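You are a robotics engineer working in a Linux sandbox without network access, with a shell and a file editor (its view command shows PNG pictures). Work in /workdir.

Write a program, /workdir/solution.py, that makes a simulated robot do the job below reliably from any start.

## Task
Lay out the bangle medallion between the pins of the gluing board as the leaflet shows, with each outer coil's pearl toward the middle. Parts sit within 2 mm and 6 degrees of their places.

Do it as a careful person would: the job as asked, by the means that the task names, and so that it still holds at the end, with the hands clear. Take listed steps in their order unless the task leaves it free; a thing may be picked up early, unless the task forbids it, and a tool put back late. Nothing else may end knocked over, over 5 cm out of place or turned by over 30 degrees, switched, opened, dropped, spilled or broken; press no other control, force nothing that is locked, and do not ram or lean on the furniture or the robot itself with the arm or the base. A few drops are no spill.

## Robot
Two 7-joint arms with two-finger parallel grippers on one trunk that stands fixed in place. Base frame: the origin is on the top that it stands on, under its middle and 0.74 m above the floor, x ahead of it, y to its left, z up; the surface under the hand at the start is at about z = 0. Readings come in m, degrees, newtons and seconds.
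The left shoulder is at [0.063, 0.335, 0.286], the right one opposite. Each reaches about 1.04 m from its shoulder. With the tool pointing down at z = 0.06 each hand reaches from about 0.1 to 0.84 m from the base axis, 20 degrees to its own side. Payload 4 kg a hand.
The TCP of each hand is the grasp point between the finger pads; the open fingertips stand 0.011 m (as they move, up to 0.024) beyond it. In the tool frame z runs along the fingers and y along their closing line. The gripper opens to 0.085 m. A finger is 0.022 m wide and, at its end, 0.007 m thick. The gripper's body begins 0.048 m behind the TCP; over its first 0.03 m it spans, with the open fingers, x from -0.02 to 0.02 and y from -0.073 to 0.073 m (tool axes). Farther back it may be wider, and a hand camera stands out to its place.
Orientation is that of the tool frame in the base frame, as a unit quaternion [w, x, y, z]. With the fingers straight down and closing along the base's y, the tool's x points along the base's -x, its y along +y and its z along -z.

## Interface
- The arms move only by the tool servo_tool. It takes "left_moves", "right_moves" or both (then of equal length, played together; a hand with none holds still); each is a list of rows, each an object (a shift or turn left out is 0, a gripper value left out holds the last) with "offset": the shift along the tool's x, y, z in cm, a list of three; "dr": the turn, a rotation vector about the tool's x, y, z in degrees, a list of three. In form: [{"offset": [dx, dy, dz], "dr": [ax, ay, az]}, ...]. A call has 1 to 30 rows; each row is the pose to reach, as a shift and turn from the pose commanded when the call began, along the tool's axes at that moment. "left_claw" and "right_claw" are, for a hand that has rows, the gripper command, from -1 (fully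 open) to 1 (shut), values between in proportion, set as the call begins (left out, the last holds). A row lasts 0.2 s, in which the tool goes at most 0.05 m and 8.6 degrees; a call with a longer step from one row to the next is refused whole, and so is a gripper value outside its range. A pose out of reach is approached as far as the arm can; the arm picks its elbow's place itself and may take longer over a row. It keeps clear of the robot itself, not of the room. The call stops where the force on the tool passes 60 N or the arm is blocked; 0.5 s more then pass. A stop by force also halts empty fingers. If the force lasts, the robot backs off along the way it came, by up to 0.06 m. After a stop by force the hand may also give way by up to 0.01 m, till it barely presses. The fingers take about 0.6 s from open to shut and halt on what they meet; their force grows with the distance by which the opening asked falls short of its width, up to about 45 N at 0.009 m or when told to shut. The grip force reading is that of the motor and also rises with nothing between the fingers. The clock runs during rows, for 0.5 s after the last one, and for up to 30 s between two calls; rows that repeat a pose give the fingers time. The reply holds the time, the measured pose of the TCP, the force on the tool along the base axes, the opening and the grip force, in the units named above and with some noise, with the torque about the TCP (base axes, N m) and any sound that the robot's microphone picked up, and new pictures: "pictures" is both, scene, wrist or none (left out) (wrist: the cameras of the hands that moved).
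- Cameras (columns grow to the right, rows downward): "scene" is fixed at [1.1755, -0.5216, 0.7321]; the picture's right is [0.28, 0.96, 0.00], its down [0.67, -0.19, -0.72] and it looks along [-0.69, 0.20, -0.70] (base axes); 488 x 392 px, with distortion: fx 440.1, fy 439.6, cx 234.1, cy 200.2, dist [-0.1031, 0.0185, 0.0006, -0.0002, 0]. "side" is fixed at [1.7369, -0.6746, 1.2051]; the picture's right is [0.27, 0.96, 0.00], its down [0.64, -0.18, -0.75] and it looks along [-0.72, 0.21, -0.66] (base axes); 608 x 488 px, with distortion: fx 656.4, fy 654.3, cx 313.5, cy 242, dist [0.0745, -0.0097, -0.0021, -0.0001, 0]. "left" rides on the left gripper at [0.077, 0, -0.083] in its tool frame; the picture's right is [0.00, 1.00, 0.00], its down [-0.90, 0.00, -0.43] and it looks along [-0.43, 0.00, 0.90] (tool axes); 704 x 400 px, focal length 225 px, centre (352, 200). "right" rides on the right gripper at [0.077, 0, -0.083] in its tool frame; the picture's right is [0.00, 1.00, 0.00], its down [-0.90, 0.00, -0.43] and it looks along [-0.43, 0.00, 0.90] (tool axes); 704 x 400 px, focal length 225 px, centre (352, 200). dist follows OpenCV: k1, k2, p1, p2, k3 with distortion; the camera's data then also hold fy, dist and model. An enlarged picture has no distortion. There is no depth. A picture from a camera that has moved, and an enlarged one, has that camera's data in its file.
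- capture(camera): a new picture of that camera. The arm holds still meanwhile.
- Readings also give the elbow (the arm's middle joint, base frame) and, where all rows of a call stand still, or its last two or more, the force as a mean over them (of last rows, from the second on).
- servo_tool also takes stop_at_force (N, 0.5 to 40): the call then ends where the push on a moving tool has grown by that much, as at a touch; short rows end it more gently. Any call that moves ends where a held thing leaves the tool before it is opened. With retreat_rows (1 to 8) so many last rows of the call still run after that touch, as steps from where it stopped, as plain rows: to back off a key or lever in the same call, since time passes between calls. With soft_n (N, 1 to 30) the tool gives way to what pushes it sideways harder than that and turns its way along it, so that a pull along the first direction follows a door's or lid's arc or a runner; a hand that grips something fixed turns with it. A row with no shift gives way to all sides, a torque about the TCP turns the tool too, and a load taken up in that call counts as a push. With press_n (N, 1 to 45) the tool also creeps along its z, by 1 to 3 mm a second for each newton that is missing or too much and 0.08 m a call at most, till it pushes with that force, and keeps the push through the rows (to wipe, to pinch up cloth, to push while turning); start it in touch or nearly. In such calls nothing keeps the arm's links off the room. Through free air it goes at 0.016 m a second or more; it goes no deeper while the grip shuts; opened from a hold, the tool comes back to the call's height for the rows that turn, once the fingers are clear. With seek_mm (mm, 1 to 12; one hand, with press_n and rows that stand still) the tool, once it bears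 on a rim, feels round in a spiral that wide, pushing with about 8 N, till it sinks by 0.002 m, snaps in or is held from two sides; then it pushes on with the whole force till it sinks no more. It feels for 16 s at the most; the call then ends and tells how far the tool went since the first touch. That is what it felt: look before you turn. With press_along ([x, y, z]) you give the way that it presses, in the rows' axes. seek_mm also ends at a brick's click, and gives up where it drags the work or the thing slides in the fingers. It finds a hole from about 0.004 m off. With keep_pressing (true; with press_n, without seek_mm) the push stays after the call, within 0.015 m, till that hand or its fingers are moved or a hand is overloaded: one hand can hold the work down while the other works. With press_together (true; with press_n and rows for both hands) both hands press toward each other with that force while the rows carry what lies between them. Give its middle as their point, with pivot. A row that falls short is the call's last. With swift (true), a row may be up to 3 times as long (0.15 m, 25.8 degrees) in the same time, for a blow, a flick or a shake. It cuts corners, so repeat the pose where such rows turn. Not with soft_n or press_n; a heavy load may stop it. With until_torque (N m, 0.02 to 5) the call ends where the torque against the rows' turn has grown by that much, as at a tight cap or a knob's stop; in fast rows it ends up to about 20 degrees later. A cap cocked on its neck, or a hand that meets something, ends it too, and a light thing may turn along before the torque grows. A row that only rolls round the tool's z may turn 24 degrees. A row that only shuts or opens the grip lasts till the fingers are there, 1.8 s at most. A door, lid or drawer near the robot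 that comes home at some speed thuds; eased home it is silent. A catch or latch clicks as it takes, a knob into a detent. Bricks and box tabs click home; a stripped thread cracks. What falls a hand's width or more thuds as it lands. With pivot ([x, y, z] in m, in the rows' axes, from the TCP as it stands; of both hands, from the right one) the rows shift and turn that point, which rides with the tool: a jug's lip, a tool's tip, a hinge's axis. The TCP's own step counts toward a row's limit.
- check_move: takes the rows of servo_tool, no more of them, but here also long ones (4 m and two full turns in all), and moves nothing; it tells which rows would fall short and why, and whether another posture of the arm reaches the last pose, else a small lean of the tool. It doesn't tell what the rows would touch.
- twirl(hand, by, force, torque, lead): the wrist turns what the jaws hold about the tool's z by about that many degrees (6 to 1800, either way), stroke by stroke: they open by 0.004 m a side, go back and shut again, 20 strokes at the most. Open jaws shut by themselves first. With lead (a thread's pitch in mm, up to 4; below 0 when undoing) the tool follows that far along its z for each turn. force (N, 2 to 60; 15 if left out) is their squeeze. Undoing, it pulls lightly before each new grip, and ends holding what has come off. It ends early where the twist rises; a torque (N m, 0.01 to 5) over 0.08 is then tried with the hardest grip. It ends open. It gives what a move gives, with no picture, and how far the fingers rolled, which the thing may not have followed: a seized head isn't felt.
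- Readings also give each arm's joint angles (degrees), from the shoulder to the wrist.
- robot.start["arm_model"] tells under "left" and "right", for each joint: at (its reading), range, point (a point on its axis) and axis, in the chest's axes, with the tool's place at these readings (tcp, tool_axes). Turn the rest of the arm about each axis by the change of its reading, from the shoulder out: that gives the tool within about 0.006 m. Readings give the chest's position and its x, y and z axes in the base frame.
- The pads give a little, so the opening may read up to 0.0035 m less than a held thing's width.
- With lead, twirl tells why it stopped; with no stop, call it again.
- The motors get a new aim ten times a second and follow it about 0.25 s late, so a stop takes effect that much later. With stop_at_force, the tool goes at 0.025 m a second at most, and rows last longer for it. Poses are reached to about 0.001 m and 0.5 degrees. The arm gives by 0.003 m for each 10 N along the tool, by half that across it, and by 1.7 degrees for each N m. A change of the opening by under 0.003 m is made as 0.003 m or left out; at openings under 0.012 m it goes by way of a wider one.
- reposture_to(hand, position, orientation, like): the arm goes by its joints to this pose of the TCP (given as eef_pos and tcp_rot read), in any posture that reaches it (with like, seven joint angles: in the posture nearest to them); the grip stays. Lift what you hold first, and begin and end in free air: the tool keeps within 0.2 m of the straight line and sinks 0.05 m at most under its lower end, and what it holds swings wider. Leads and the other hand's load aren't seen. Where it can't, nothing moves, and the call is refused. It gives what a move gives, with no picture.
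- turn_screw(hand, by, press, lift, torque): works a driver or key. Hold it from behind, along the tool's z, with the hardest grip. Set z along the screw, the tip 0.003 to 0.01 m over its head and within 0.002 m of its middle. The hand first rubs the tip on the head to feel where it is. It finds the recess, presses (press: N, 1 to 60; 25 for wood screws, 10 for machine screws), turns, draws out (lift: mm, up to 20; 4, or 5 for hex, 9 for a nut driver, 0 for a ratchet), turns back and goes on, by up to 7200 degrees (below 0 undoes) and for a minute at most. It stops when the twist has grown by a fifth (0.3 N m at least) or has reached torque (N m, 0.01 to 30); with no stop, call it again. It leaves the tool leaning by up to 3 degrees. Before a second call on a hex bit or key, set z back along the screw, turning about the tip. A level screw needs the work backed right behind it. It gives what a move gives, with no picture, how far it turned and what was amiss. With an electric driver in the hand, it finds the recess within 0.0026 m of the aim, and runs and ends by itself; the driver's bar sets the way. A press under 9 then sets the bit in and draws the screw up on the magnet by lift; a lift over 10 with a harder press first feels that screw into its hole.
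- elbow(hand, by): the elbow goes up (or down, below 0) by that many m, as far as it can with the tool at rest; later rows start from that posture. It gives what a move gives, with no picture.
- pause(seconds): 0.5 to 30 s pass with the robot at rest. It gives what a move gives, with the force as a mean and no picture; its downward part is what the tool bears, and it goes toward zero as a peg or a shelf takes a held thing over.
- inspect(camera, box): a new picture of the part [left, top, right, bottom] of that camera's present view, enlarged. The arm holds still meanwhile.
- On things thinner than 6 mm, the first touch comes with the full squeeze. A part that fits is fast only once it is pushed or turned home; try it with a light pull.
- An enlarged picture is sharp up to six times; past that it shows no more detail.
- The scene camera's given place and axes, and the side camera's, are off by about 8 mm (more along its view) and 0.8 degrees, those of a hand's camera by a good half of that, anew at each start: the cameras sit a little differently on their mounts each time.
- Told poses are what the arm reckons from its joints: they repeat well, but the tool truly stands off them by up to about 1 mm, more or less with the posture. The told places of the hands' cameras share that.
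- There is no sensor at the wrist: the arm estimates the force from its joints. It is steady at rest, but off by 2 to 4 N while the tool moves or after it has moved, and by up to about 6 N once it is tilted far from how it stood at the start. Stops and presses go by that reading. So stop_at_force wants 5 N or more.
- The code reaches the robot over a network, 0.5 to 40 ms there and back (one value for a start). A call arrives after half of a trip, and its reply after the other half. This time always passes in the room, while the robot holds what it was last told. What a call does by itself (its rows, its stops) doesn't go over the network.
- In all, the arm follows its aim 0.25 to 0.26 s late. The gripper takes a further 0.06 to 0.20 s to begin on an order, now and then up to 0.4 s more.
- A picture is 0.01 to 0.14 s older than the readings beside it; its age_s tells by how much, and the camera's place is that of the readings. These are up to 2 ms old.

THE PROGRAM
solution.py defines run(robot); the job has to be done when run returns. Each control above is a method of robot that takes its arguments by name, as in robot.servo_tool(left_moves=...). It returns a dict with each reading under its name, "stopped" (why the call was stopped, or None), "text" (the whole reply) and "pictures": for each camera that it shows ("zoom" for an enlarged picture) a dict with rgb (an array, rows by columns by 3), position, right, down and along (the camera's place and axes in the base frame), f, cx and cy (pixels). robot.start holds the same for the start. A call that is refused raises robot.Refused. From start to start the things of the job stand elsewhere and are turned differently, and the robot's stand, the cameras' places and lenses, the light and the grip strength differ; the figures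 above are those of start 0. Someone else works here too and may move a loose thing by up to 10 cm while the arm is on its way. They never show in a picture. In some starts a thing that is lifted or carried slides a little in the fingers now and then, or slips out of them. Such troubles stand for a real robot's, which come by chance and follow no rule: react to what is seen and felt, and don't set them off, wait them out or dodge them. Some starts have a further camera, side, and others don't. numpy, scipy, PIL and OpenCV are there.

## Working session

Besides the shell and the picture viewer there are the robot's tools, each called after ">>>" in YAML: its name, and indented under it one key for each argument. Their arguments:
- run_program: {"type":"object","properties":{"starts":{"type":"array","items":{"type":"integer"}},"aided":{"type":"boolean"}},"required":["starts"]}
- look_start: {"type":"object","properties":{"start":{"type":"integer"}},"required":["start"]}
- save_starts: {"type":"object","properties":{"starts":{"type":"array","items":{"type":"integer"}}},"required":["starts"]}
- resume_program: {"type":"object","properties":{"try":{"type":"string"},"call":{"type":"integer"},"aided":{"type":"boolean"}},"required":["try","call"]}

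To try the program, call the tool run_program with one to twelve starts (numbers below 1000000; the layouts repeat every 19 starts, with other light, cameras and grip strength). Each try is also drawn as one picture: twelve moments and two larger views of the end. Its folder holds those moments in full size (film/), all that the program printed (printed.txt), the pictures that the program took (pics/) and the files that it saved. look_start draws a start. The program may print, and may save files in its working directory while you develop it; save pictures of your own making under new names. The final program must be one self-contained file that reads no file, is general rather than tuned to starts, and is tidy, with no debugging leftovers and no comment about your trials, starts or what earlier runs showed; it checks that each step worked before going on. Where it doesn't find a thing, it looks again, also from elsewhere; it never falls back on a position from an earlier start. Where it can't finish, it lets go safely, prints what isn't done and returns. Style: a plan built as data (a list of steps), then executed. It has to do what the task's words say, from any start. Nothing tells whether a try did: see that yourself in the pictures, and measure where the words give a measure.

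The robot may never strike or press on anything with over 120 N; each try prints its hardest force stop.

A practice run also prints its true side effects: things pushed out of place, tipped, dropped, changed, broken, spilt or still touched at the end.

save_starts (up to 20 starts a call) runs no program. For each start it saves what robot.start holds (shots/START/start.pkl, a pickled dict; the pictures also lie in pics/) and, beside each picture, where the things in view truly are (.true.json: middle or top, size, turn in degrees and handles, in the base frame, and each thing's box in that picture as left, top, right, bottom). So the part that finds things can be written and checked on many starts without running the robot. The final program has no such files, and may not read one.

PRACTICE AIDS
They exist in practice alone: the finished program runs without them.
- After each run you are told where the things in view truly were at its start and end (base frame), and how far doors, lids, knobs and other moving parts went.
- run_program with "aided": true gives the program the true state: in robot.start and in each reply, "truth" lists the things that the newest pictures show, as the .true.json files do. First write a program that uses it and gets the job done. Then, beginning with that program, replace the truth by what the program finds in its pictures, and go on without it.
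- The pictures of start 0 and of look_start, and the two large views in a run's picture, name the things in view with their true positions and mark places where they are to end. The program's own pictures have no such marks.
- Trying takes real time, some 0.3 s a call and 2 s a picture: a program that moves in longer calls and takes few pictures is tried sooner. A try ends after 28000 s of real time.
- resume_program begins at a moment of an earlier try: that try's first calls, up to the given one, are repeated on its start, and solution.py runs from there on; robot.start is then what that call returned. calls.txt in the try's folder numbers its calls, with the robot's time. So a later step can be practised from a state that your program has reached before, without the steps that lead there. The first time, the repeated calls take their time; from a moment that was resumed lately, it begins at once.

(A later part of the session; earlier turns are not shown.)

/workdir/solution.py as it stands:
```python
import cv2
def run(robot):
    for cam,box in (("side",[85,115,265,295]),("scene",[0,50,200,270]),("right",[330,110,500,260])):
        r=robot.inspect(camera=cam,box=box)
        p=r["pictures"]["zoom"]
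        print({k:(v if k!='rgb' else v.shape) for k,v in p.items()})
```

View /workdir/dev/m1.png

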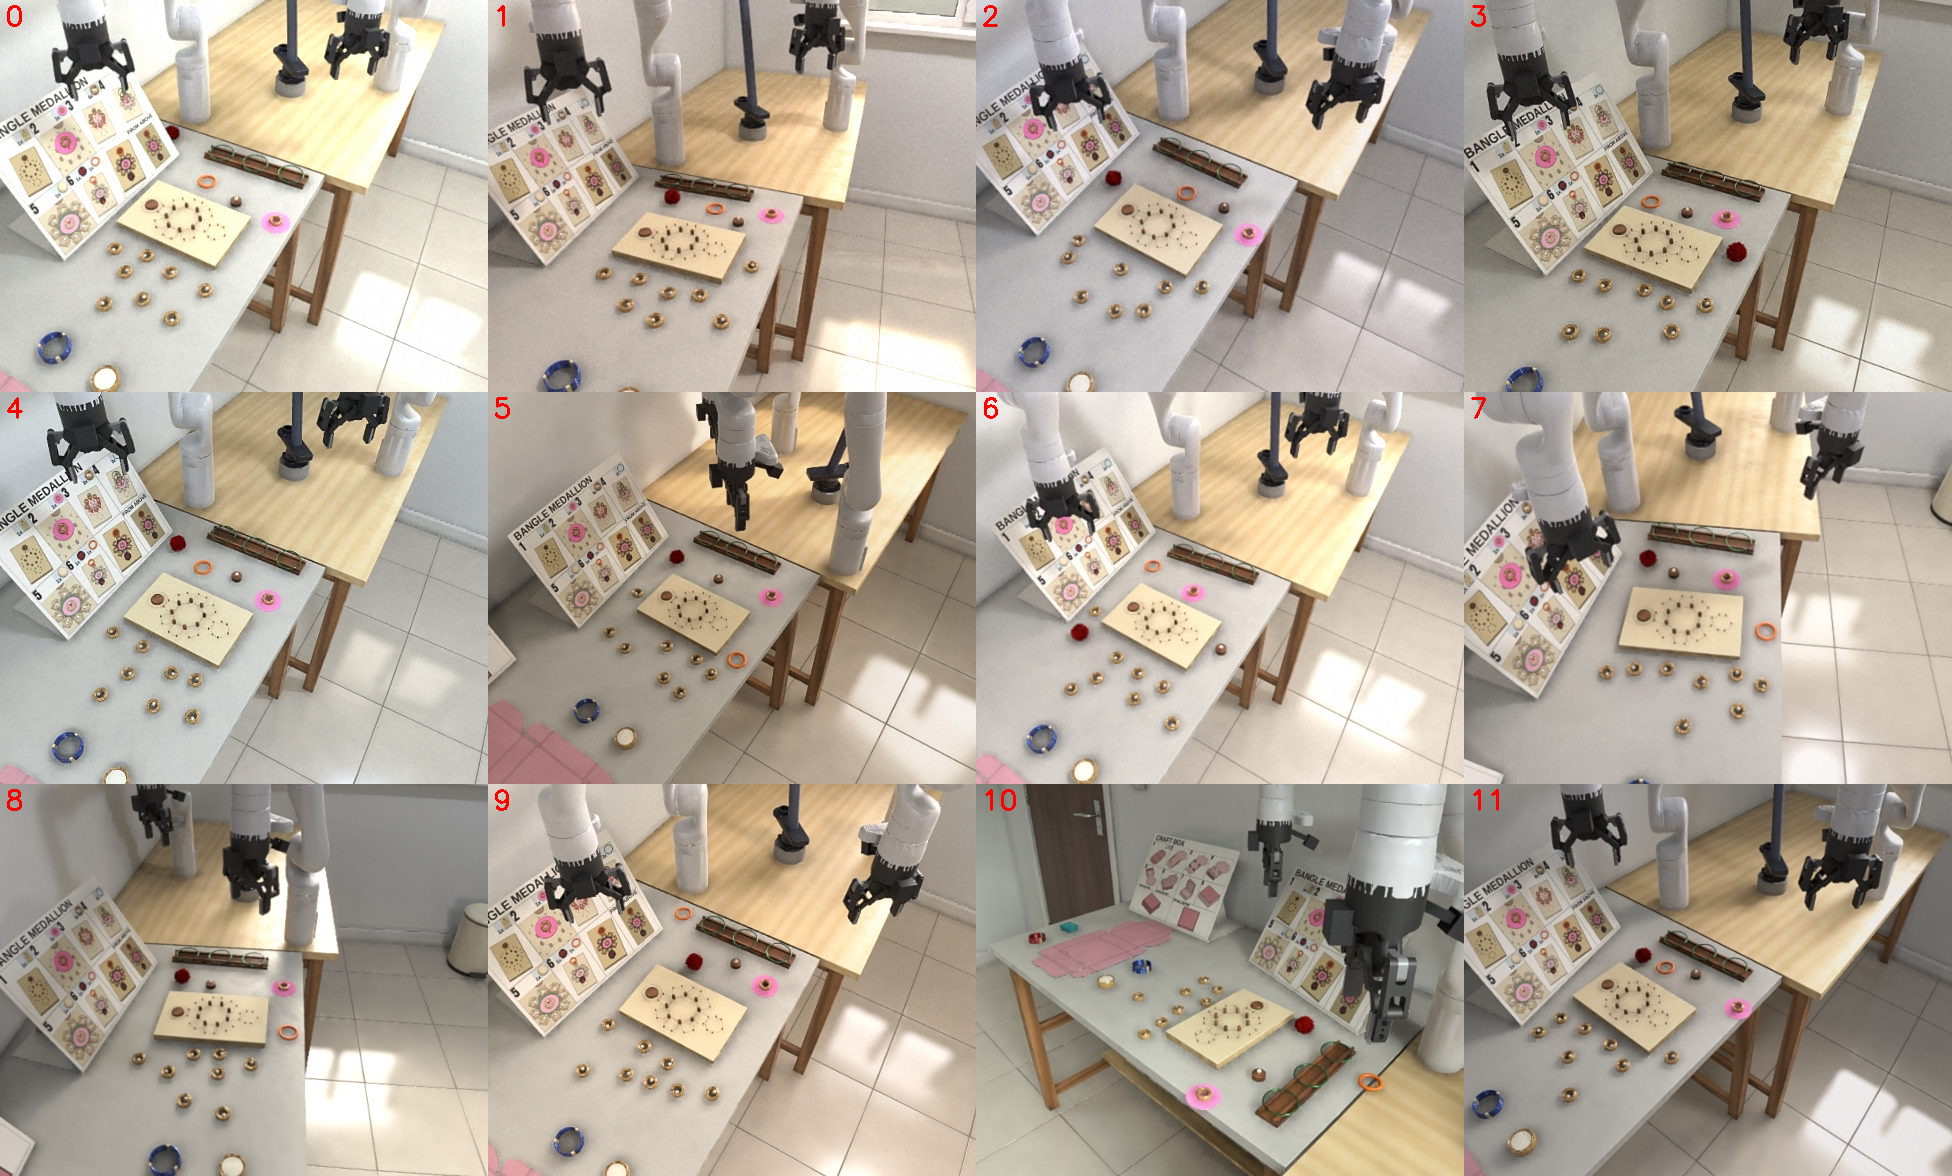

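View /workdir/dev/m2.png

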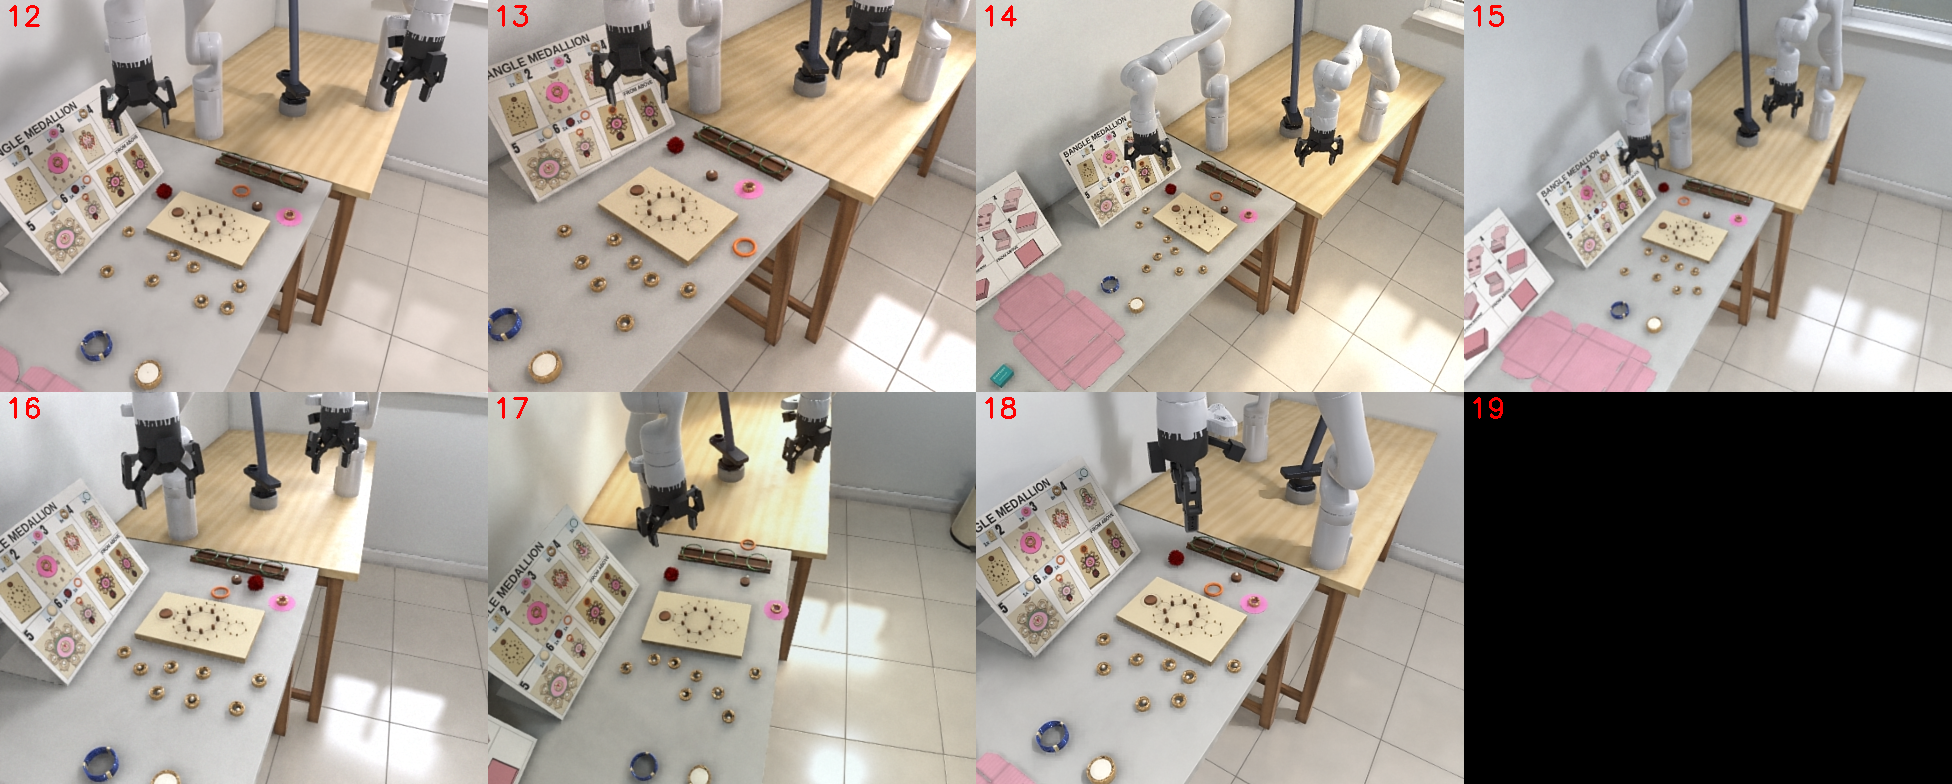

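```bash
cd /workdir; ls -R runs/002_start0; cat runs/002_start0/calls.txt; python3 -c "
import json,pickle,numpy as np
for i in range(19):
    s=pickle.load(open(f'shots/{i}/start.pkl','rb'))
    T={}
    for c in s['pictures']:
        for x in json.load(open(f'shots/{i}/pics/000_{c}.true.json'))['things']:
            T[(x['name'],tuple(x['centre']))]=x
    print(i,list(s['pictures']), 'L',s['left_eef_pos'],s['left_tcp_rot'],'R',s['right_eef_pos'],s['right_tcp_rot'],s['chest position'])
    print('   ',[(n,c,x['yaw']) for (n,c),x in T.items() if n not in('pearl coil','thin bangle')])
    print('   ',[c[:2] for (n,c),x in T.items() if n=='pearl coil'])
    print('   ',[c for (n,c),x in T.items() if n=='thin bangle'])
"
```

```text
runs/002_start0:
calls.txt
film
film.png
pics
printed.txt
solution.py

runs/002_start0/film:
00_0s.png
01_0s.png
02_0s.png
03_0s.png
04_0s.png
05_0s.png
06_0s.png
07_0s.png
08_0s.png
09_0s.png
10_0s.png
11_0s.png

runs/002_start0/pics:
000_left.json
000_left.png
000_right.json
000_right.png
000_scene.json
000_scene.png
000_side.json
000_side.png
001_zoom.json
001_zoom.png
002_zoom.json
002_zoom.png
003_zoom.json
003_zoom.png
1 0.0 s inspect
2 0.1 s inspect
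3 0.1 s inspect
0 ['scene', 'right', 'left', 'side'] L [0.3754, -0.0146, 0.258] [-0.001, 0.001, 1.0, 0.0] R [0.3891, -0.5735, 0.3048] [0.0, -0.001, 1.0, 0.0] [-0.0001, -0.0001, 0.2859]
    [('pink centre piece', (0.549, -0.249, 0.006), -138.0), ('loose pearl', (0.464, -0.319, 0.017), 162.0), ('hanging ring', (0.372, -0.367, 0.004), 129.0), ('tight pompom', (0.156, -0.417, 0.017), -93.0), ('medallion leaflet', (0.32, -0.633, 0.133), 134.0)]
    [(0.688, -0.446), (0.734, -0.522), (0.627, -0.505), (0.675, -0.569), (0.57, -0.546), (0.6, -0.595), (0.532, -0.61), (0.667, -0.643)]
    [(0.416, -0.162, 0.018), (0.35, -0.234, 0.018), (0.284, -0.306, 0.018)]
1 ['scene', 'right', 'left', 'side'] L [0.374, -0.0383, 0.3355] [0.0, 0.0, 1.0, 0.0] R [0.4337, -0.6179, 0.3237] [0.0, -0.001, 1.0, 0.0] [0.0001, 0.0, 0.2858]
    [('pink centre piece', (0.471, -0.198, 0.006), -44.0), ('hanging ring', (0.387, -0.317, 0.004), 105.0), ('tight pompom', (0.304, -0.405, 0.017), -93.0), ('medallion leaflet', (0.223, -0.666, 0.133), 137.0), ('gluing board', (0.497, -0.451, 0.016), 135.0)]
    [(0.626, -0.338), (0.658, -0.469), (0.626, -0.521), (0.735, -0.457), (0.564, -0.565), (0.624, -0.606), (0.518, -0.627), (0.682, -0.566)]
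    [(0.347, -0.234, 0.018), (0.281, -0.306, 0.018), (0.215, -0.379, 0.018)]
2 ['scene', 'right', 'left', 'side'] L [0.5385, -0.0727, 0.2874] [0.0, 0.0, 1.0, 0.0] R [0.4053, -0.5735, 0.2803] [0.0, -0.001, 1.0, 0.0] [-0.0002, 0.0001, 0.2858]
    [('pink centre piece', (0.563, -0.248, 0.006), -111.0), ('loose pearl', (0.475, -0.284, 0.017), 138.0), ('hanging ring', (0.401, -0.363, 0.004), 168.0), ('tight pompom', (0.314, -0.538, 0.017), 159.0), ('medallion leaflet', (0.229, -0.661, 0.133), 137.0)]
    [(0.675, -0.386), (0.7, -0.515), (0.656, -0.462), (0.687, -0.573), (0.589, -0.551), (0.637, -0.639), (0.488, -0.639), (0.53, -0.664)]
    [(0.37, -0.241, 0.018), (0.299, -0.308, 0.018), (0.227, -0.375, 0.018)]
3 ['scene', 'right', 'left', 'side'] L [0.3748, -0.0365, 0.34] [0.0, 0.0, 1.0, 0.0] R [0.4133, -0.6289, 0.292] [0.0, -0.001, 1.0, 0.0] [0.0001, -0.0001, 0.2857]
    [('pink centre piece', (0.46, -0.265, 0.006), 142.0), ('loose pearl', (0.414, -0.347, 0.017), 132.0), ('hanging ring', (0.341, -0.418, 0.004), 139.0), ('tight pompom', (0.581, -0.293, 0.017), -172.0), ('medallion leaflet', (0.291, -0.598, 0.133), 133.0)]
    [(0.683, -0.399), (0.717, -0.478), (0.608, -0.501), (0.652, -0.467), (0.571, -0.574), (0.683, -0.597), (0.528, -0.621), (0.658, -0.653)]
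    [(0.384, -0.176, 0.018), (0.315, -0.245, 0.018), (0.246, -0.315, 0.018)]
4 ['scene', 'right', 'left', 'side'] L [0.372, -0.0572, 0.3393] [0.0, 0.0, 1.0, 0.0] R [0.3729, -0.5702, 0.3488] [0.0, 0.0, 1.0, 0.0] [0.0, -0.0002, 0.286]
    [('pink centre piece', (0.493, -0.253, 0.006), -163.0), ('hanging ring', (0.346, -0.383, 0.004), -23.0), ('tight pompom', (0.251, -0.431, 0.017), 74.0), ('medallion leaflet', (0.27, -0.652, 0.133), 135.0), ('bangle rest', (0.32, -0.232, 0.008), 135.0)]
    [(0.659, -0.469), (0.737, -0.492), (0.629, -0.515), (0.694, -0.565), (0.548, -0.567), (0.607, -0.606), (0.492, -0.629), (0.642, -0.668)]
    [(0.389, -0.163, 0.018), (0.32, -0.232, 0.018), (0.251, -0.302, 0.018)]
5 ['scene', 'right', 'left', 'side'] L [0.413, 0.4469, 0.345] [0.001, 0.0, 1.0, 0.0] R [0.3759, 0.0139, 0.2595] [0.0, 0.0, 1.0, 0.0] [0.0001, 0.0, 0.2858]
    [('pink centre piece', (0.302, 0.409, 0.006), -66.0), ('loose pearl', (0.432, 0.317, 0.017), -129.0), ('hanging ring', (0.439, 0.595, 0.004), -53.0), ('tight pompom', (0.537, 0.211, 0.017), -80.0), ('bangle rest', (0.359, 0.217, 0.008), -132.0)]
    [(0.508, 0.624), (0.589, 0.661), (0.536, 0.574), (0.621, 0.613), (0.605, 0.52), (0.744, 0.447), (0.663, 0.323), (0.709, 0.505)]
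    [(0.287, 0.283, 0.018), (0.359, 0.217, 0.018), (0.431, 0.151, 0.018)]
6 ['scene', 'right', 'left', 'side'] L [0.3692, -0.0711, 0.3487] [-0.002, -0.002, 1.0, -0.001] R [0.4236, -0.6549, 0.2481] [0.0, 0.0, 1.0, 0.0] [-0.0001, 0.0, 0.2859]
    [('pink centre piece', (0.438, -0.384, 0.006), 126.0), ('hanging ring', (0.309, -0.479, 0.004), -16.0), ('tight pompom', (0.518, -0.689, 0.017), 109.0), ('medallion leaflet', (0.248, -0.657, 0.133), 139.0), ('gluing board', (0.532, -0.486, 0.016), 135.0)]
    [(0.708, -0.509), (0.798, -0.505), (0.661, -0.56), (0.723, -0.575), (0.607, -0.605), (0.652, -0.654), (0.449, -0.65), (0.668, -0.713)]
    [(0.404, -0.232, 0.018), (0.342, -0.308, 0.018), (0.28, -0.384, 0.018)]
7 ['scene', 'right', 'left', 'side'] L [0.5343, -0.0988, 0.24] [0.0, 0.001, 1.0, 0.0] R [0.4617, -0.6247, 0.2736] [0.0, 0.001, 1.0, 0.001] [-0.0, -0.0, 0.2858]
    [('pink centre piece', (0.459, -0.291, 0.006), 149.0), ('loose pearl', (0.366, -0.381, 0.017), 134.0), ('hanging ring', (0.629, -0.322, 0.004), -93.0), ('tight pompom', (0.293, -0.406, 0.017), -44.0), ('medallion leaflet', (0.264, -0.672, 0.133), 123.0)]
    [(0.667, -0.444), (0.718, -0.42), (0.635, -0.511), (0.728, -0.494), (0.568, -0.549), (0.686, -0.597), (0.496, -0.652), (0.525, -0.601)]
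    [(0.393, -0.192, 0.018), (0.318, -0.255, 0.018), (0.242, -0.317, 0.018)]
8 ['scene', 'right', 'left', 'side'] L [0.3976, 0.4842, 0.3049] [-0.002, 0.001, 1.0, 0.0] R [0.3712, 0.0595, 0.3211] [0.001, 0.0, 1.0, 0.0] [0.0002, 0.0002, 0.2858]
    [('pink centre piece', (0.268, 0.479, 0.006), -44.0), ('hanging ring', (0.377, 0.608, 0.004), 164.0), ('tight pompom', (0.46, 0.278, 0.017), 56.0), ('gluing board', (0.487, 0.461, 0.016), -135.0), ('pearl stand', (0.415, 0.348, 0.007), -127.0)]
    [(0.509, 0.628), (0.631, 0.688), (0.544, 0.562), (0.58, 0.602), (0.591, 0.526), (0.674, 0.616), (0.692, 0.46), (0.662, 0.532)]
    [(0.257, 0.343, 0.018), (0.324, 0.271, 0.018), (0.391, 0.2, 0.018)]
9 ['scene', 'right', 'left', 'side'] L [0.5402, -0.0603, 0.282] [0.0, -0.001, 1.0, 0.0] R [0.4202, -0.5868, 0.2996] [0.0, 0.0, 1.0, 0.0] [-0.0001, 0.0001, 0.2859]
    [('pink centre piece', (0.471, -0.237, 0.006), 37.0), ('loose pearl', (0.39, -0.29, 0.017), 123.0), ('hanging ring', (0.179, -0.383, 0.004), -114.0), ('tight pompom', (0.364, -0.393, 0.017), 126.0), ('medallion leaflet', (0.278, -0.674, 0.133), 128.0)]
    [(0.711, -0.434), (0.686, -0.504), (0.619, -0.512), (0.653, -0.556), (0.565, -0.556), (0.623, -0.604), (0.488, -0.629), (0.589, -0.697)]
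    [(0.391, -0.175, 0.018), (0.323, -0.246, 0.018), (0.255, -0.316, 0.018)]
10 ['scene', 'right', 'left', 'side'] L [0.3766, -0.0145, 0.3375] [0.001, -0.001, 1.0, 0.0] R [0.4099, -0.5736, 0.2937] [0.0, 0.001, 1.0, 0.0] [-0.0001, 0.0002, 0.2857]
    [('pink centre piece', (0.558, -0.229, 0.006), -35.0), ('hanging ring', (0.233, -0.26, 0.004), 72.0), ('tight pompom', (0.332, -0.439, 0.017), 86.0), ('medallion leaflet', (0.244, -0.645, 0.133), 121.0), ('gluing board', (0.497, -0.451, 0.016), 135.0)]
    [(0.692, -0.42), (0.729, -0.579), (0.659, -0.467), (0.623, -0.519), (0.556, -0.554), (0.609, -0.603), (0.527, -0.612), (0.563, -0.663)]
    [(0.419, -0.197, 0.018), (0.351, -0.268, 0.018), (0.283, -0.338, 0.018)]
11 ['scene', 'right', 'left', 'side'] L [0.5423, -0.0404, 0.2995] [0.0, -0.002, 1.0, -0.001] R [0.3777, -0.5008, 0.3248] [0.0, 0.0, 1.0, 0.0] [-0.0, 0.0001, 0.2856]
    [('pink centre piece', (0.527, -0.203, 0.006), 21.0), ('loose pearl', (0.405, -0.292, 0.017), 162.0), ('hanging ring', (0.368, -0.369, 0.004), 143.0), ('tight pompom', (0.326, -0.426, 0.017), -29.0), ('medallion leaflet', (0.307, -0.685, 0.133), 149.0)]
    [(0.656, -0.368), (0.73, -0.576), (0.61, -0.499), (0.667, -0.471), (0.559, -0.562), (0.635, -0.589), (0.522, -0.622), (0.56, -0.666)]
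    [(0.395, -0.19, 0.018), (0.33, -0.263, 0.018), (0.264, -0.336, 0.018)]
12 ['scene', 'right', 'left', 'side'] L [0.5435, -0.0019, 0.3097] [0.0, 0.0, 1.0, 0.0] R [0.4377, -0.5658, 0.2811] [0.0, 0.0, 1.0, 0.0] [-0.0001, 0.0, 0.2857]
    [('pink centre piece', (0.517, -0.244, 0.006), 138.0), ('loose pearl', (0.46, -0.31, 0.017), 111.0), ('hanging ring', (0.384, -0.328, 0.004), 38.0), ('tight pompom', (0.335, -0.531, 0.017), 115.0), ('medallion leaflet', (0.319, -0.728, 0.133), 137.0)]
    [(0.686, -0.435), (0.731, -0.476), (0.605, -0.516), (0.699, -0.522), (0.559, -0.551), (0.615, -0.61), (0.45, -0.641), (0.56, -0.703)]
    [(0.395, -0.183, 0.018), (0.322, -0.249, 0.018), (0.25, -0.315, 0.018)]
13 ['scene', 'right', 'left', 'side'] L [0.3746, -0.0332, 0.2443] [0.0, 0.0, 1.0, 0.0] R [0.4319, -0.4829, 0.2453] [0.0, 0.0, 1.0, 0.0] [-0.0001, -0.0, 0.2859]
    [('pink centre piece', (0.437, -0.265, 0.006), -53.0), ('loose pearl', (0.387, -0.344, 0.017), 141.0), ('hanging ring', (0.611, -0.303, 0.004), 98.0), ('tight pompom', (0.268, -0.422, 0.017), 110.0), ('gluing board', (0.496, -0.451, 0.016), 135.0)]
    [(0.701, -0.419), (0.756, -0.53), (0.67, -0.485), (0.625, -0.516), (0.562, -0.559), (0.67, -0.582), (0.614, -0.618), (0.525, -0.664)]
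    [(0.375, -0.196, 0.018), (0.303, -0.263, 0.018), (0.232, -0.33, 0.018)]
14 ['scene', 'right', 'left', 'side'] L [0.5395, -0.0619, 0.2921] [-0.001, 0.002, 1.0, 0.0] R [0.4909, -0.585, 0.2834] [0.001, 0.0, 1.0, 0.0] [-0.0002, -0.0, 0.2858]
    [('pink centre piece', (0.478, -0.255, 0.006), -59.0), ('loose pearl', (0.445, -0.339, 0.017), 135.0), ('hanging ring', (0.369, -0.362, 0.004), 43.0), ('tight pompom', (0.325, -0.53, 0.017), 144.0), ('gluing board', (0.496, -0.451, 0.016), 135.0)]
    [(0.705, -0.439), (0.685, -0.622), (0.618, -0.527), (0.705, -0.516), (0.565, -0.551), (0.637, -0.586), (0.488, -0.649), (0.418, -0.624)]
    [(0.342, -0.233, 0.018), (0.277, -0.307, 0.018), (0.213, -0.38, 0.018)]
15 ['scene', 'right', 'left', 'side'] L [0.3721, -0.0542, 0.3426] [0.0, 0.0, 1.0, -0.001] R [0.3773, -0.5576, 0.2432] [0.0, 0.0, 1.0, 0.0] [-0.0001, 0.0, 0.2857]
    [('pink centre piece', (0.473, -0.239, 0.006), 173.0), ('loose pearl', (0.417, -0.342, 0.017), 131.0), ('hanging ring', (0.31, -0.396, 0.004), 135.0), ('tight pompom', (0.219, -0.45, 0.017), -161.0), ('medallion leaflet', (0.325, -0.711, 0.133), 131.0)]
    [(0.662, -0.47), (0.741, -0.489), (0.626, -0.512), (0.718, -0.549), (0.575, -0.548), (0.647, -0.595), (0.526, -0.593), (0.589, -0.689)]
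    [(0.373, -0.186, 0.018), (0.307, -0.259, 0.018), (0.241, -0.331, 0.018)]
16 ['scene', 'right', 'left', 'side'] L [0.3751, -0.0267, 0.269] [0.0, 0.0, 1.0, 0.0] R [0.4719, -0.4864, 0.322] [0.001, 0.0, 1.0, -0.001] [0.0001, -0.0001, 0.2855]
    [('pink centre piece', (0.507, -0.24, 0.006), 144.0), ('loose pearl', (0.375, -0.298, 0.017), 136.0), ('hanging ring', (0.401, -0.358, 0.004), -160.0), ('tight pompom', (0.422, -0.267, 0.017), 40.0), ('gluing board', (0.496, -0.451, 0.016), 135.0)]
    [(0.7, -0.413), (0.74, -0.483), (0.63, -0.503), (0.684, -0.55), (0.584, -0.558), (0.635, -0.604), (0.497, -0.634), (0.56, -0.616)]
    [(0.385, -0.196, 0.018), (0.311, -0.261, 0.018), (0.238, -0.326, 0.018)]
17 ['scene', 'right', 'left', 'side'] L [0.3761, -0.0243, 0.2669] [0.001, 0.0, 1.0, 0.001] R [0.4345, -0.456, 0.2891] [0.0, 0.0, 1.0, 0.0] [-0.0001, -0.0002, 0.2857]
    [('pink centre piece', (0.574, -0.249, 0.006), -141.0), ('loose pearl', (0.445, -0.253, 0.017), 44.0), ('hanging ring', (0.332, -0.167, 0.004), -58.0), ('tight pompom', (0.313, -0.426, 0.017), 123.0), ('gluing board', (0.497, -0.451, 0.016), 135.0)]
    [(0.695, -0.411), (0.749, -0.526), (0.621, -0.532), (0.687, -0.514), (0.561, -0.56), (0.506, -0.665), (0.525, -0.597), (0.648, -0.58)]
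    [(0.417, -0.195, 0.018), (0.346, -0.262, 0.018), (0.275, -0.33, 0.018)]
18 ['scene', 'right', 'left', 'side'] L [0.4753, 0.5281, 0.335] [0.0, 0.0, 1.0, 0.001] R [0.3749, 0.0322, 0.2955] [0.0, 0.0, 1.0, 0.0] [0.0, 0.0001, 0.2857]
    [('pink centre piece', (0.306, 0.448, 0.006), -119.0), ('loose pearl', (0.323, 0.351, 0.017), -162.0), ('hanging ring', (0.39, 0.379, 0.004), -51.0), ('tight pompom', (0.461, 0.247, 0.017), -20.0), ('gluing board', (0.486, 0.461, 0.016), -135.0)]
    [(0.404, 0.622), (0.532, 0.678), (0.536, 0.587), (0.601, 0.669), (0.501, 0.627), (0.6, 0.557), (0.668, 0.484), (0.672, 0.566)]
    [(0.237, 0.339, 0.018), (0.307, 0.271, 0.018), (0.377, 0.202, 0.018)]
```

View /workdir/runs/002_start0/film.png

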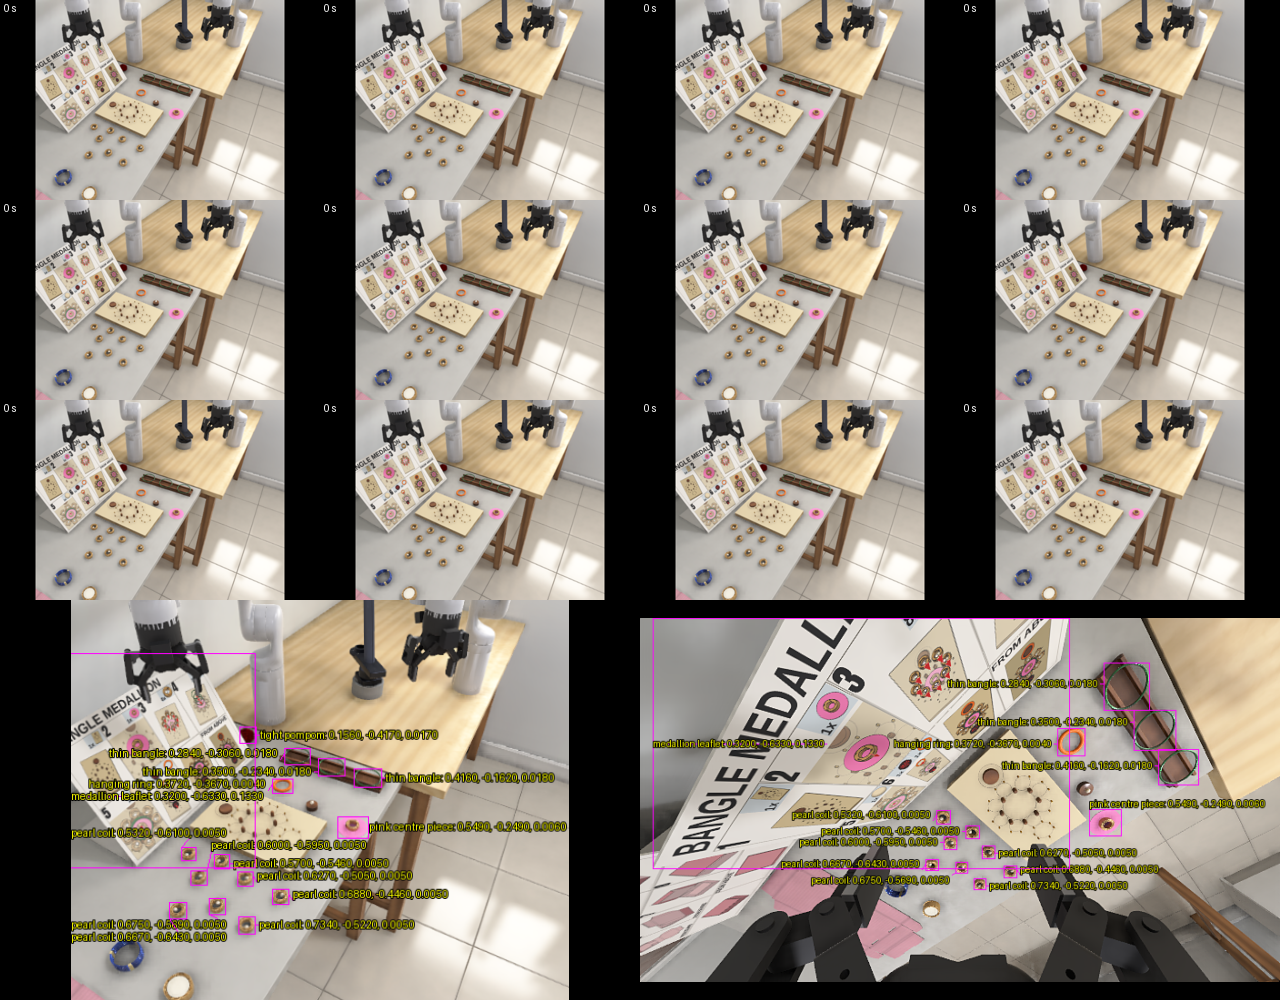

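```bash
cd /workdir; python3 -c "
import json
for c in ['scene','right','left','side']:
  for i in (1,4,8):
    for x in json.load(open(f'shots/{i}/pics/000_{c}.true.json'))['things']:
        if x['name'] in ('gluing board','pearl stand','bangle rest'): print(i,c,x)
"
cat > dev/lib0.py <<'E'
import numpy as np, cv2, json
from scipy.spatial.transform import Rotation as Rot

def quat_R(q): return Rot.from_quat([q[1],q[2],q[3],q[0]]).as_matrix()
def down(yaw, tilt=0.0):
    """tool down; camera looks toward heading yaw; tilt>0 raises the fingers toward the heading"""
    base=np.diag([-1.,1.,-1.])
    return Rot.from_euler('z',yaw,degrees=True).as_matrix()@Rot.from_euler('y',-tilt,degrees=True).as_matrix()@base
class Arm:
    def __init__(s,robot,side):
        s.robot,s.side=robot,side
        s.last=robot.start
        s.p=np.array(robot.start[side+'_eef_pos'],float); s.R=quat_R(robot.start[side+'_tcp_rot'])
    def meas(s): return np.array(s.last[s.side+'_eef_pos'],float), quat_R(s.last[s.side+'_tcp_rot'])
    def go(s,p,R=None,step=0.04,astep=8,claw=None,hold=1,**kw):
        p=np.array(p,float); R=s.R if R is None else R
        while True:
            d=s.R.T@(p-s.p); rv=Rot.from_matrix(s.R.T@R).as_rotvec(degrees=True)
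            n=int(max(1,np.ceil(np.linalg.norm(d)/step),np.ceil(np.linalg.norm(rv)/astep)))
            m=min(n,30-hold)
            rows=[{"offset":(d*100*k/n).tolist(),"dr":(rv*k/n).tolist()} for k in range(1,m+1)]
            rows+=[rows[-1]]*hold
            a={s.side+'_moves':rows}
            if claw is not None: a[s.side+'_claw']=claw
            s.last=s.robot.servo_tool(**a,**kw)
            if s.last['stopped']:
                print('STOP',s.last['stopped']); s.p,s.R=s.meas(); return s.last
            s.p=s.p+s.R@d*m/n; s.R=s.R@Rot.from_rotvec(rv*m/n,degrees=True).as_matrix()
            if m==n: return s.last
    def zoom(s,box):
        return s.robot.inspect(camera=s.side,box=[int(b) for b in box])
E
cat dev/lib0.py > solution.py; cat >> solution.py <<'E'
def run(robot):
    a=Arm(robot,'right')
    a.go([0.50,-0.45,0.33],down(0))
    a.go([0.50,-0.45,0.33],down(-135+0))
    r=a.go([0.44,-0.50,0.28],down(-135,10),pictures='wrist')
    print(r['text'])
    for box in ([176,50,528,250],[100,0,352,143],[352,0,604,143],[100,120,352,263],[352,120,604,263]):
        a.zoom(box)
    a.go([0.50,-0.45,0.33],down(-135))
    a.go([0.50,-0.45,0.33],down(-45))
    r=a.go([0.52,-0.47,0.12],down(-45),pictures='both')
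    print(r['text'])
    for box in ([176,50,528,250],[264,80,440,180],[264,160,440,260]):
        a.zoom(box)
E
```

```text
1 scene {'name': 'gluing board', 'centre': [0.497, -0.451, 0.016], 'size': [0.16, 0.26, 0.031], 'yaw': 135.0, 'tilt': 0, 'foot_top_z': [0.0, 0.031], 'box': [123, 212, 258, 285]}
4 scene {'name': 'bangle rest', 'centre': [0.32, -0.232, 0.008], 'size': [0.05, 0.28, 0.016], 'yaw': 135.0, 'tilt': 0, 'foot_top_z': [0.0, 0.016], 'box': [206, 133, 306, 184]}
8 scene {'name': 'gluing board', 'centre': [0.487, 0.461, 0.016], 'size': [0.16, 0.26, 0.031], 'yaw': -135.0, 'tilt': 0, 'foot_top_z': [0.0, 0.031], 'box': [153, 207, 269, 264]}
8 scene {'name': 'pearl stand', 'centre': [0.415, 0.348, 0.007], 'size': [0.028, 0.028, 0.013], 'yaw': -127.0, 'tilt': 0, 'foot_top_z': [0.0, 0.013], 'box': [205, 196, 216, 206]}
1 right {'name': 'gluing board', 'centre': [0.497, -0.451, 0.016], 'size': [0.16, 0.26, 0.031], 'yaw': 135.0, 'tilt': 0, 'foot_top_z': [0.0, 0.031], 'box': [364, 85, 521, 243]}
4 right {'name': 'bangle rest', 'centre': [0.32, -0.232, 0.008], 'size': [0.05, 0.28, 0.016], 'yaw': 135.0, 'tilt': 0, 'foot_top_z': [0.0, 0.016], 'box': [493, 23, 596, 170]}
8 right {'name': 'gluing board', 'centre': [0.487, 0.461, 0.016], 'size': [0.16, 0.26, 0.031], 'yaw': -135.0, 'tilt': 0, 'foot_top_z': [0.0, 0.031], 'box': [475, 120, 647, 260]}
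8 right {'name': 'pearl stand', 'centre': [0.415, 0.348, 0.007], 'size': [0.028, 0.028, 0.013], 'yaw': -127.0, 'tilt': 0, 'foot_top_z': [0.0, 0.013], 'box': [500, 155, 519, 172]}
1 left {'name': 'gluing board', 'centre': [0.497, -0.451, 0.016], 'size': [0.16, 0.26, 0.031], 'yaw': 135.0, 'tilt': 0, 'foot_top_z': [0.0, 0.031], 'box': [60, 123, 227, 261]}
4 left {'name': 'bangle rest', 'centre': [0.32, -0.232, 0.008], 'size': [0.05, 0.28, 0.016], 'yaw': 135.0, 'tilt': 0, 'foot_top_z': [0.0, 0.016], 'box': [165, 26, 322, 173]}
8 left {'name': 'gluing board', 'centre': [0.487, 0.461, 0.016], 'size': [0.16, 0.26, 0.031], 'yaw': -135.0, 'tilt': 0, 'foot_top_z': [0.0, 0.031], 'box': [257, 102, 422, 259]}
8 left {'name': 'pearl stand', 'centre': [0.415, 0.348, 0.007], 'size': [0.028, 0.028, 0.013], 'yaw': -127.0, 'tilt': 0, 'foot_top_z': [0.0, 0.013], 'box': [259, 142, 278, 160]}
1 side {'name': 'gluing board', 'centre': [0.497, -0.451, 0.016], 'size': [0.16, 0.26, 0.031], 'yaw': 135.0, 'tilt': 0, 'foot_top_z': [0.0, 0.031], 'box': [214, 266, 336, 328]}
4 side {'name': 'bangle rest', 'centre': [0.32, -0.232, 0.008], 'size': [0.05, 0.28, 0.016], 'yaw': 135.0, 'tilt': 0, 'foot_top_z': [0.0, 0.016], 'box': [283, 186, 379, 236]}
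8 side {'name': 'gluing board', 'centre': [0.487, 0.461, 0.016], 'size': [0.16, 0.26, 0.031], 'yaw': -135.0, 'tilt': 0, 'foot_top_z': [0.0, 0.031], 'box': [229, 219, 342, 293]}
8 side {'name': 'pearl stand', 'centre': [0.415, 0.348, 0.007], 'size': [0.028, 0.028, 0.013], 'yaw': -127.0, 'tilt': 0, 'foot_top_z': [0.0, 0.013], 'box': [294, 218, 304, 227]}
```

>>> run_program:
  starts: [1]
  aided: true

```text
start 1: the program ran to its end; ended at 13 s after 14 calls; force stops 0; side effects: none; picture: runs/003_start1/film.png
truly, at the start (base frame, m): pink centre piece middle [0.471, -0.198, 0.006], turned -44.0 degrees; pearl coil middle [0.626, -0.338, 0.005], turned -53.0 degrees; pearl coil middle [0.658, -0.469, 0.005], turned 154.0 degrees; pearl coil middle [0.626, -0.521, 0.005], turned -130.0 degrees; pearl coil middle [0.735, -0.457, 0.005], turned -51.0 degrees; pearl coil middle [0.564, -0.565, 0.005], turned 78.0 degrees; pearl coil middle [0.624, -0.606, 0.005], turned -108.0 degrees; pearl coil middle [0.518, -0.627, 0.005], turned 147.0 degrees; pearl coil middle [0.682, -0.566, 0.005], turned 64.0 degrees; thin bangle middle [0.347, -0.234, 0.018], turned 138.0 degrees; thin bangle middle [0.281, -0.306, 0.018], turned 138.0 degrees; thin bangle middle [0.215, -0.379, 0.018], turned 138.0 degrees; hanging ring middle [0.387, -0.317, 0.004], turned 105.0 degrees; tight pompom middle [0.304, -0.405, 0.017], turned -93.0 degrees; medallion leaflet middle [0.223, -0.666, 0.133], turned 137.0 degrees; gluing board middle [0.497, -0.451, 0.016], turned 135.0 degrees
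truly, at the end (base frame, m): pink centre piece middle [0.471, -0.198, 0.006], turned -44.0 degrees; pearl coil middle [0.626, -0.338, 0.005], turned -53.0 degrees; pearl coil middle [0.658, -0.469, 0.005], turned 154.0 degrees; pearl coil middle [0.626, -0.521, 0.005], turned -130.0 degrees; pearl coil middle [0.735, -0.457, 0.005], turned -51.0 degrees; pearl coil middle [0.564, -0.565, 0.005], turned 78.0 degrees; pearl coil middle [0.624, -0.606, 0.005], turned -108.0 degrees; pearl coil middle [0.518, -0.627, 0.005], turned 147.0 degrees; pearl coil middle [0.682, -0.566, 0.005], turned 64.0 degrees; thin bangle middle [0.347, -0.234, 0.018], turned 138.0 degrees; thin bangle middle [0.281, -0.306, 0.018], turned 138.0 degrees; thin bangle middle [0.215, -0.379, 0.018], turned 138.0 degrees; loose pearl middle [0.468, -0.291, 0.017], turned 144.0 degrees; hanging ring middle [0.387, -0.317, 0.004], turned 105.0 degrees; tight pompom middle [0.304, -0.405, 0.017], turned -93.0 degrees; gluing board middle [0.497, -0.451, 0.016], turned 135.0 degrees
time: 5.9
left_eef_pos: [0.374, -0.0383, 0.3356]
left_tcp_rot: [0.0, 0.0, 1.0, 0.0]
left_wrist_force: [0.0, 0.1, -0.1]
left_moment: [-0.03, 0.0, -0.02]
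left_opening: 0.0853
left_gripper_force: 0.0
left_joint angles: [50.0, 23.9, 1.0, 70.7, -0.4, 85.4, 130.9]
left_elbow: [0.174, 0.2031, 0.6702]
right_eef_pos: [0.5261, -0.5239, 0.2792]
right_tcp_rot: [0.076, 0.531, 0.843, -0.046]
right_wrist_force: [-2.0, 1.5, -1.0]
right_moment: [-0.34, -0.17, 0.01]
right_opening: 0.0853
right_gripper_force: 0.1
right_joint angles: [23.0, 63.1, 112.4, 85.3, -64.6, 102.0, -171.9]
right_elbow: [0.4129, -0.1952, 0.471]
right joints allow a turn about the tool's z of: [0.0, -360.0]
chest position: [0.0001, 0.0, 0.2858]
chest axes: [[1.0, 0.0, 0.0], [0.0, 1.0, 0.0], [0.0, 0.0, 1.0]]
time: 12.4
left_eef_pos: [0.374, -0.0382, 0.3356]
left_tcp_rot: [0.0, 0.0, 1.0, 0.0]
left_wrist_force: [0.1, 0.1, 0.0]
left_moment: [-0.01, 0.0, -0.01]
left_opening: 0.0853
left_gripper_force: 0.1
left_joint angles: [50.0, 23.9, 1.0, 70.7, -0.4, 85.4, 130.9]
left_elbow: [0.174, 0.2031, 0.6702]
right_eef_pos: [0.5246, -0.4385, 0.1193]
right_tcp_rot: [0.001, -0.222, 0.975, -0.003]
right_wrist_force: [-0.2, 0.5, 1.1]
right_moment: [-0.21, 0.1, -0.02]
right_opening: 0.0853
right_gripper_force: 0.0
right_joint angles: [27.6, 54.9, 75.5, 97.9, -55.7, 73.3, -93.8]
right_elbow: [0.3729, -0.178, 0.523]
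right joints allow a turn about the tool's z of: [50.0, -360.0]
chest position: [0.0001, 0.0, 0.2858]
chest axes: [[1.0, 0.0, 0.0], [0.0, 1.0, 0.0], [0.0, 0.0, 1.0]]
```

```bash
cd /workdir; ls runs/003_start1/pics; cat runs/003_start1/calls.txt
```

```text
000_left.json
000_left.png
000_right.json
000_right.png
000_scene.json
000_scene.png
000_side.json
000_side.png
003_right.json
003_right.png
005_zoom.json
005_zoom.png
006_zoom.json
006_zoom.png
007_zoom.json
007_zoom.png
008_zoom.json
008_zoom.png
009_zoom.json
009_zoom.png
012_right.json
012_right.png
012_scene.json
012_scene.png
013_zoom.json
013_zoom.png
014_zoom.json
014_zoom.png
015_zoom.json
015_zoom.png
1 1.8 s servo_tool
2 4.6 s servo_tool
3 5.9 s servo_tool
4 5.9 s inspect
5 6.0 s inspect
6 6.0 s inspect
7 6.0 s inspect
8 6.0 s inspect
9 7.4 s servo_tool
10 10.5 s servo_tool
11 12.4 s servo_tool
12 12.5 s inspect
13 12.5 s inspect
14 12.5 s inspect
```

View /workdir/runs/003_start1/film.png

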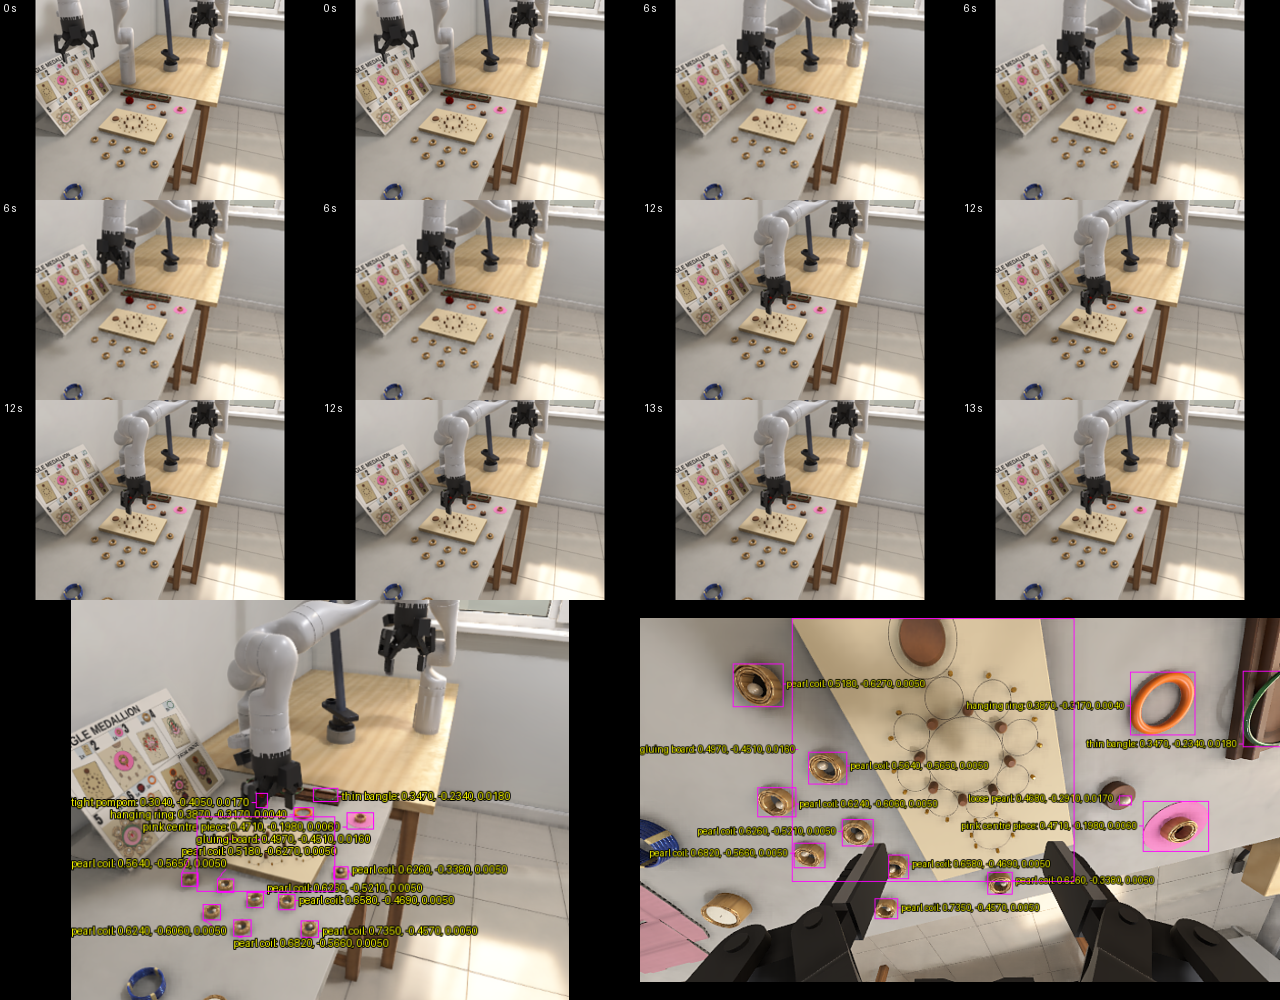

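```bash
cd /workdir; python3 -c "
import cv2,numpy as np
d='runs/003_start1/pics/'
ims=[cv2.rotate(cv2.imread(d+f),cv2.ROTATE_180) for f in ['003_right.png','005_zoom.png','006_zoom.png','007_zoom.png','008_zoom.png','009_zoom.png']]
ims=[cv2.resize(i,(704,400)) for i in ims]
cv2.imwrite('dev/a.png',np.vstack([np.hstack(ims[k:k+2]) for k in (0,2,4)]))
ims=[cv2.imread(d+f) for f in ['012_right.png','013_zoom.png','014_zoom.png','015_zoom.png']]
ims=[cv2.resize(i,(704,400)) for i in ims]
cv2.imwrite('dev/b.png',np.vstack([np.hstack(ims[k:k+2]) for k in (0,2)]))
"
```

```text
(no output)
```

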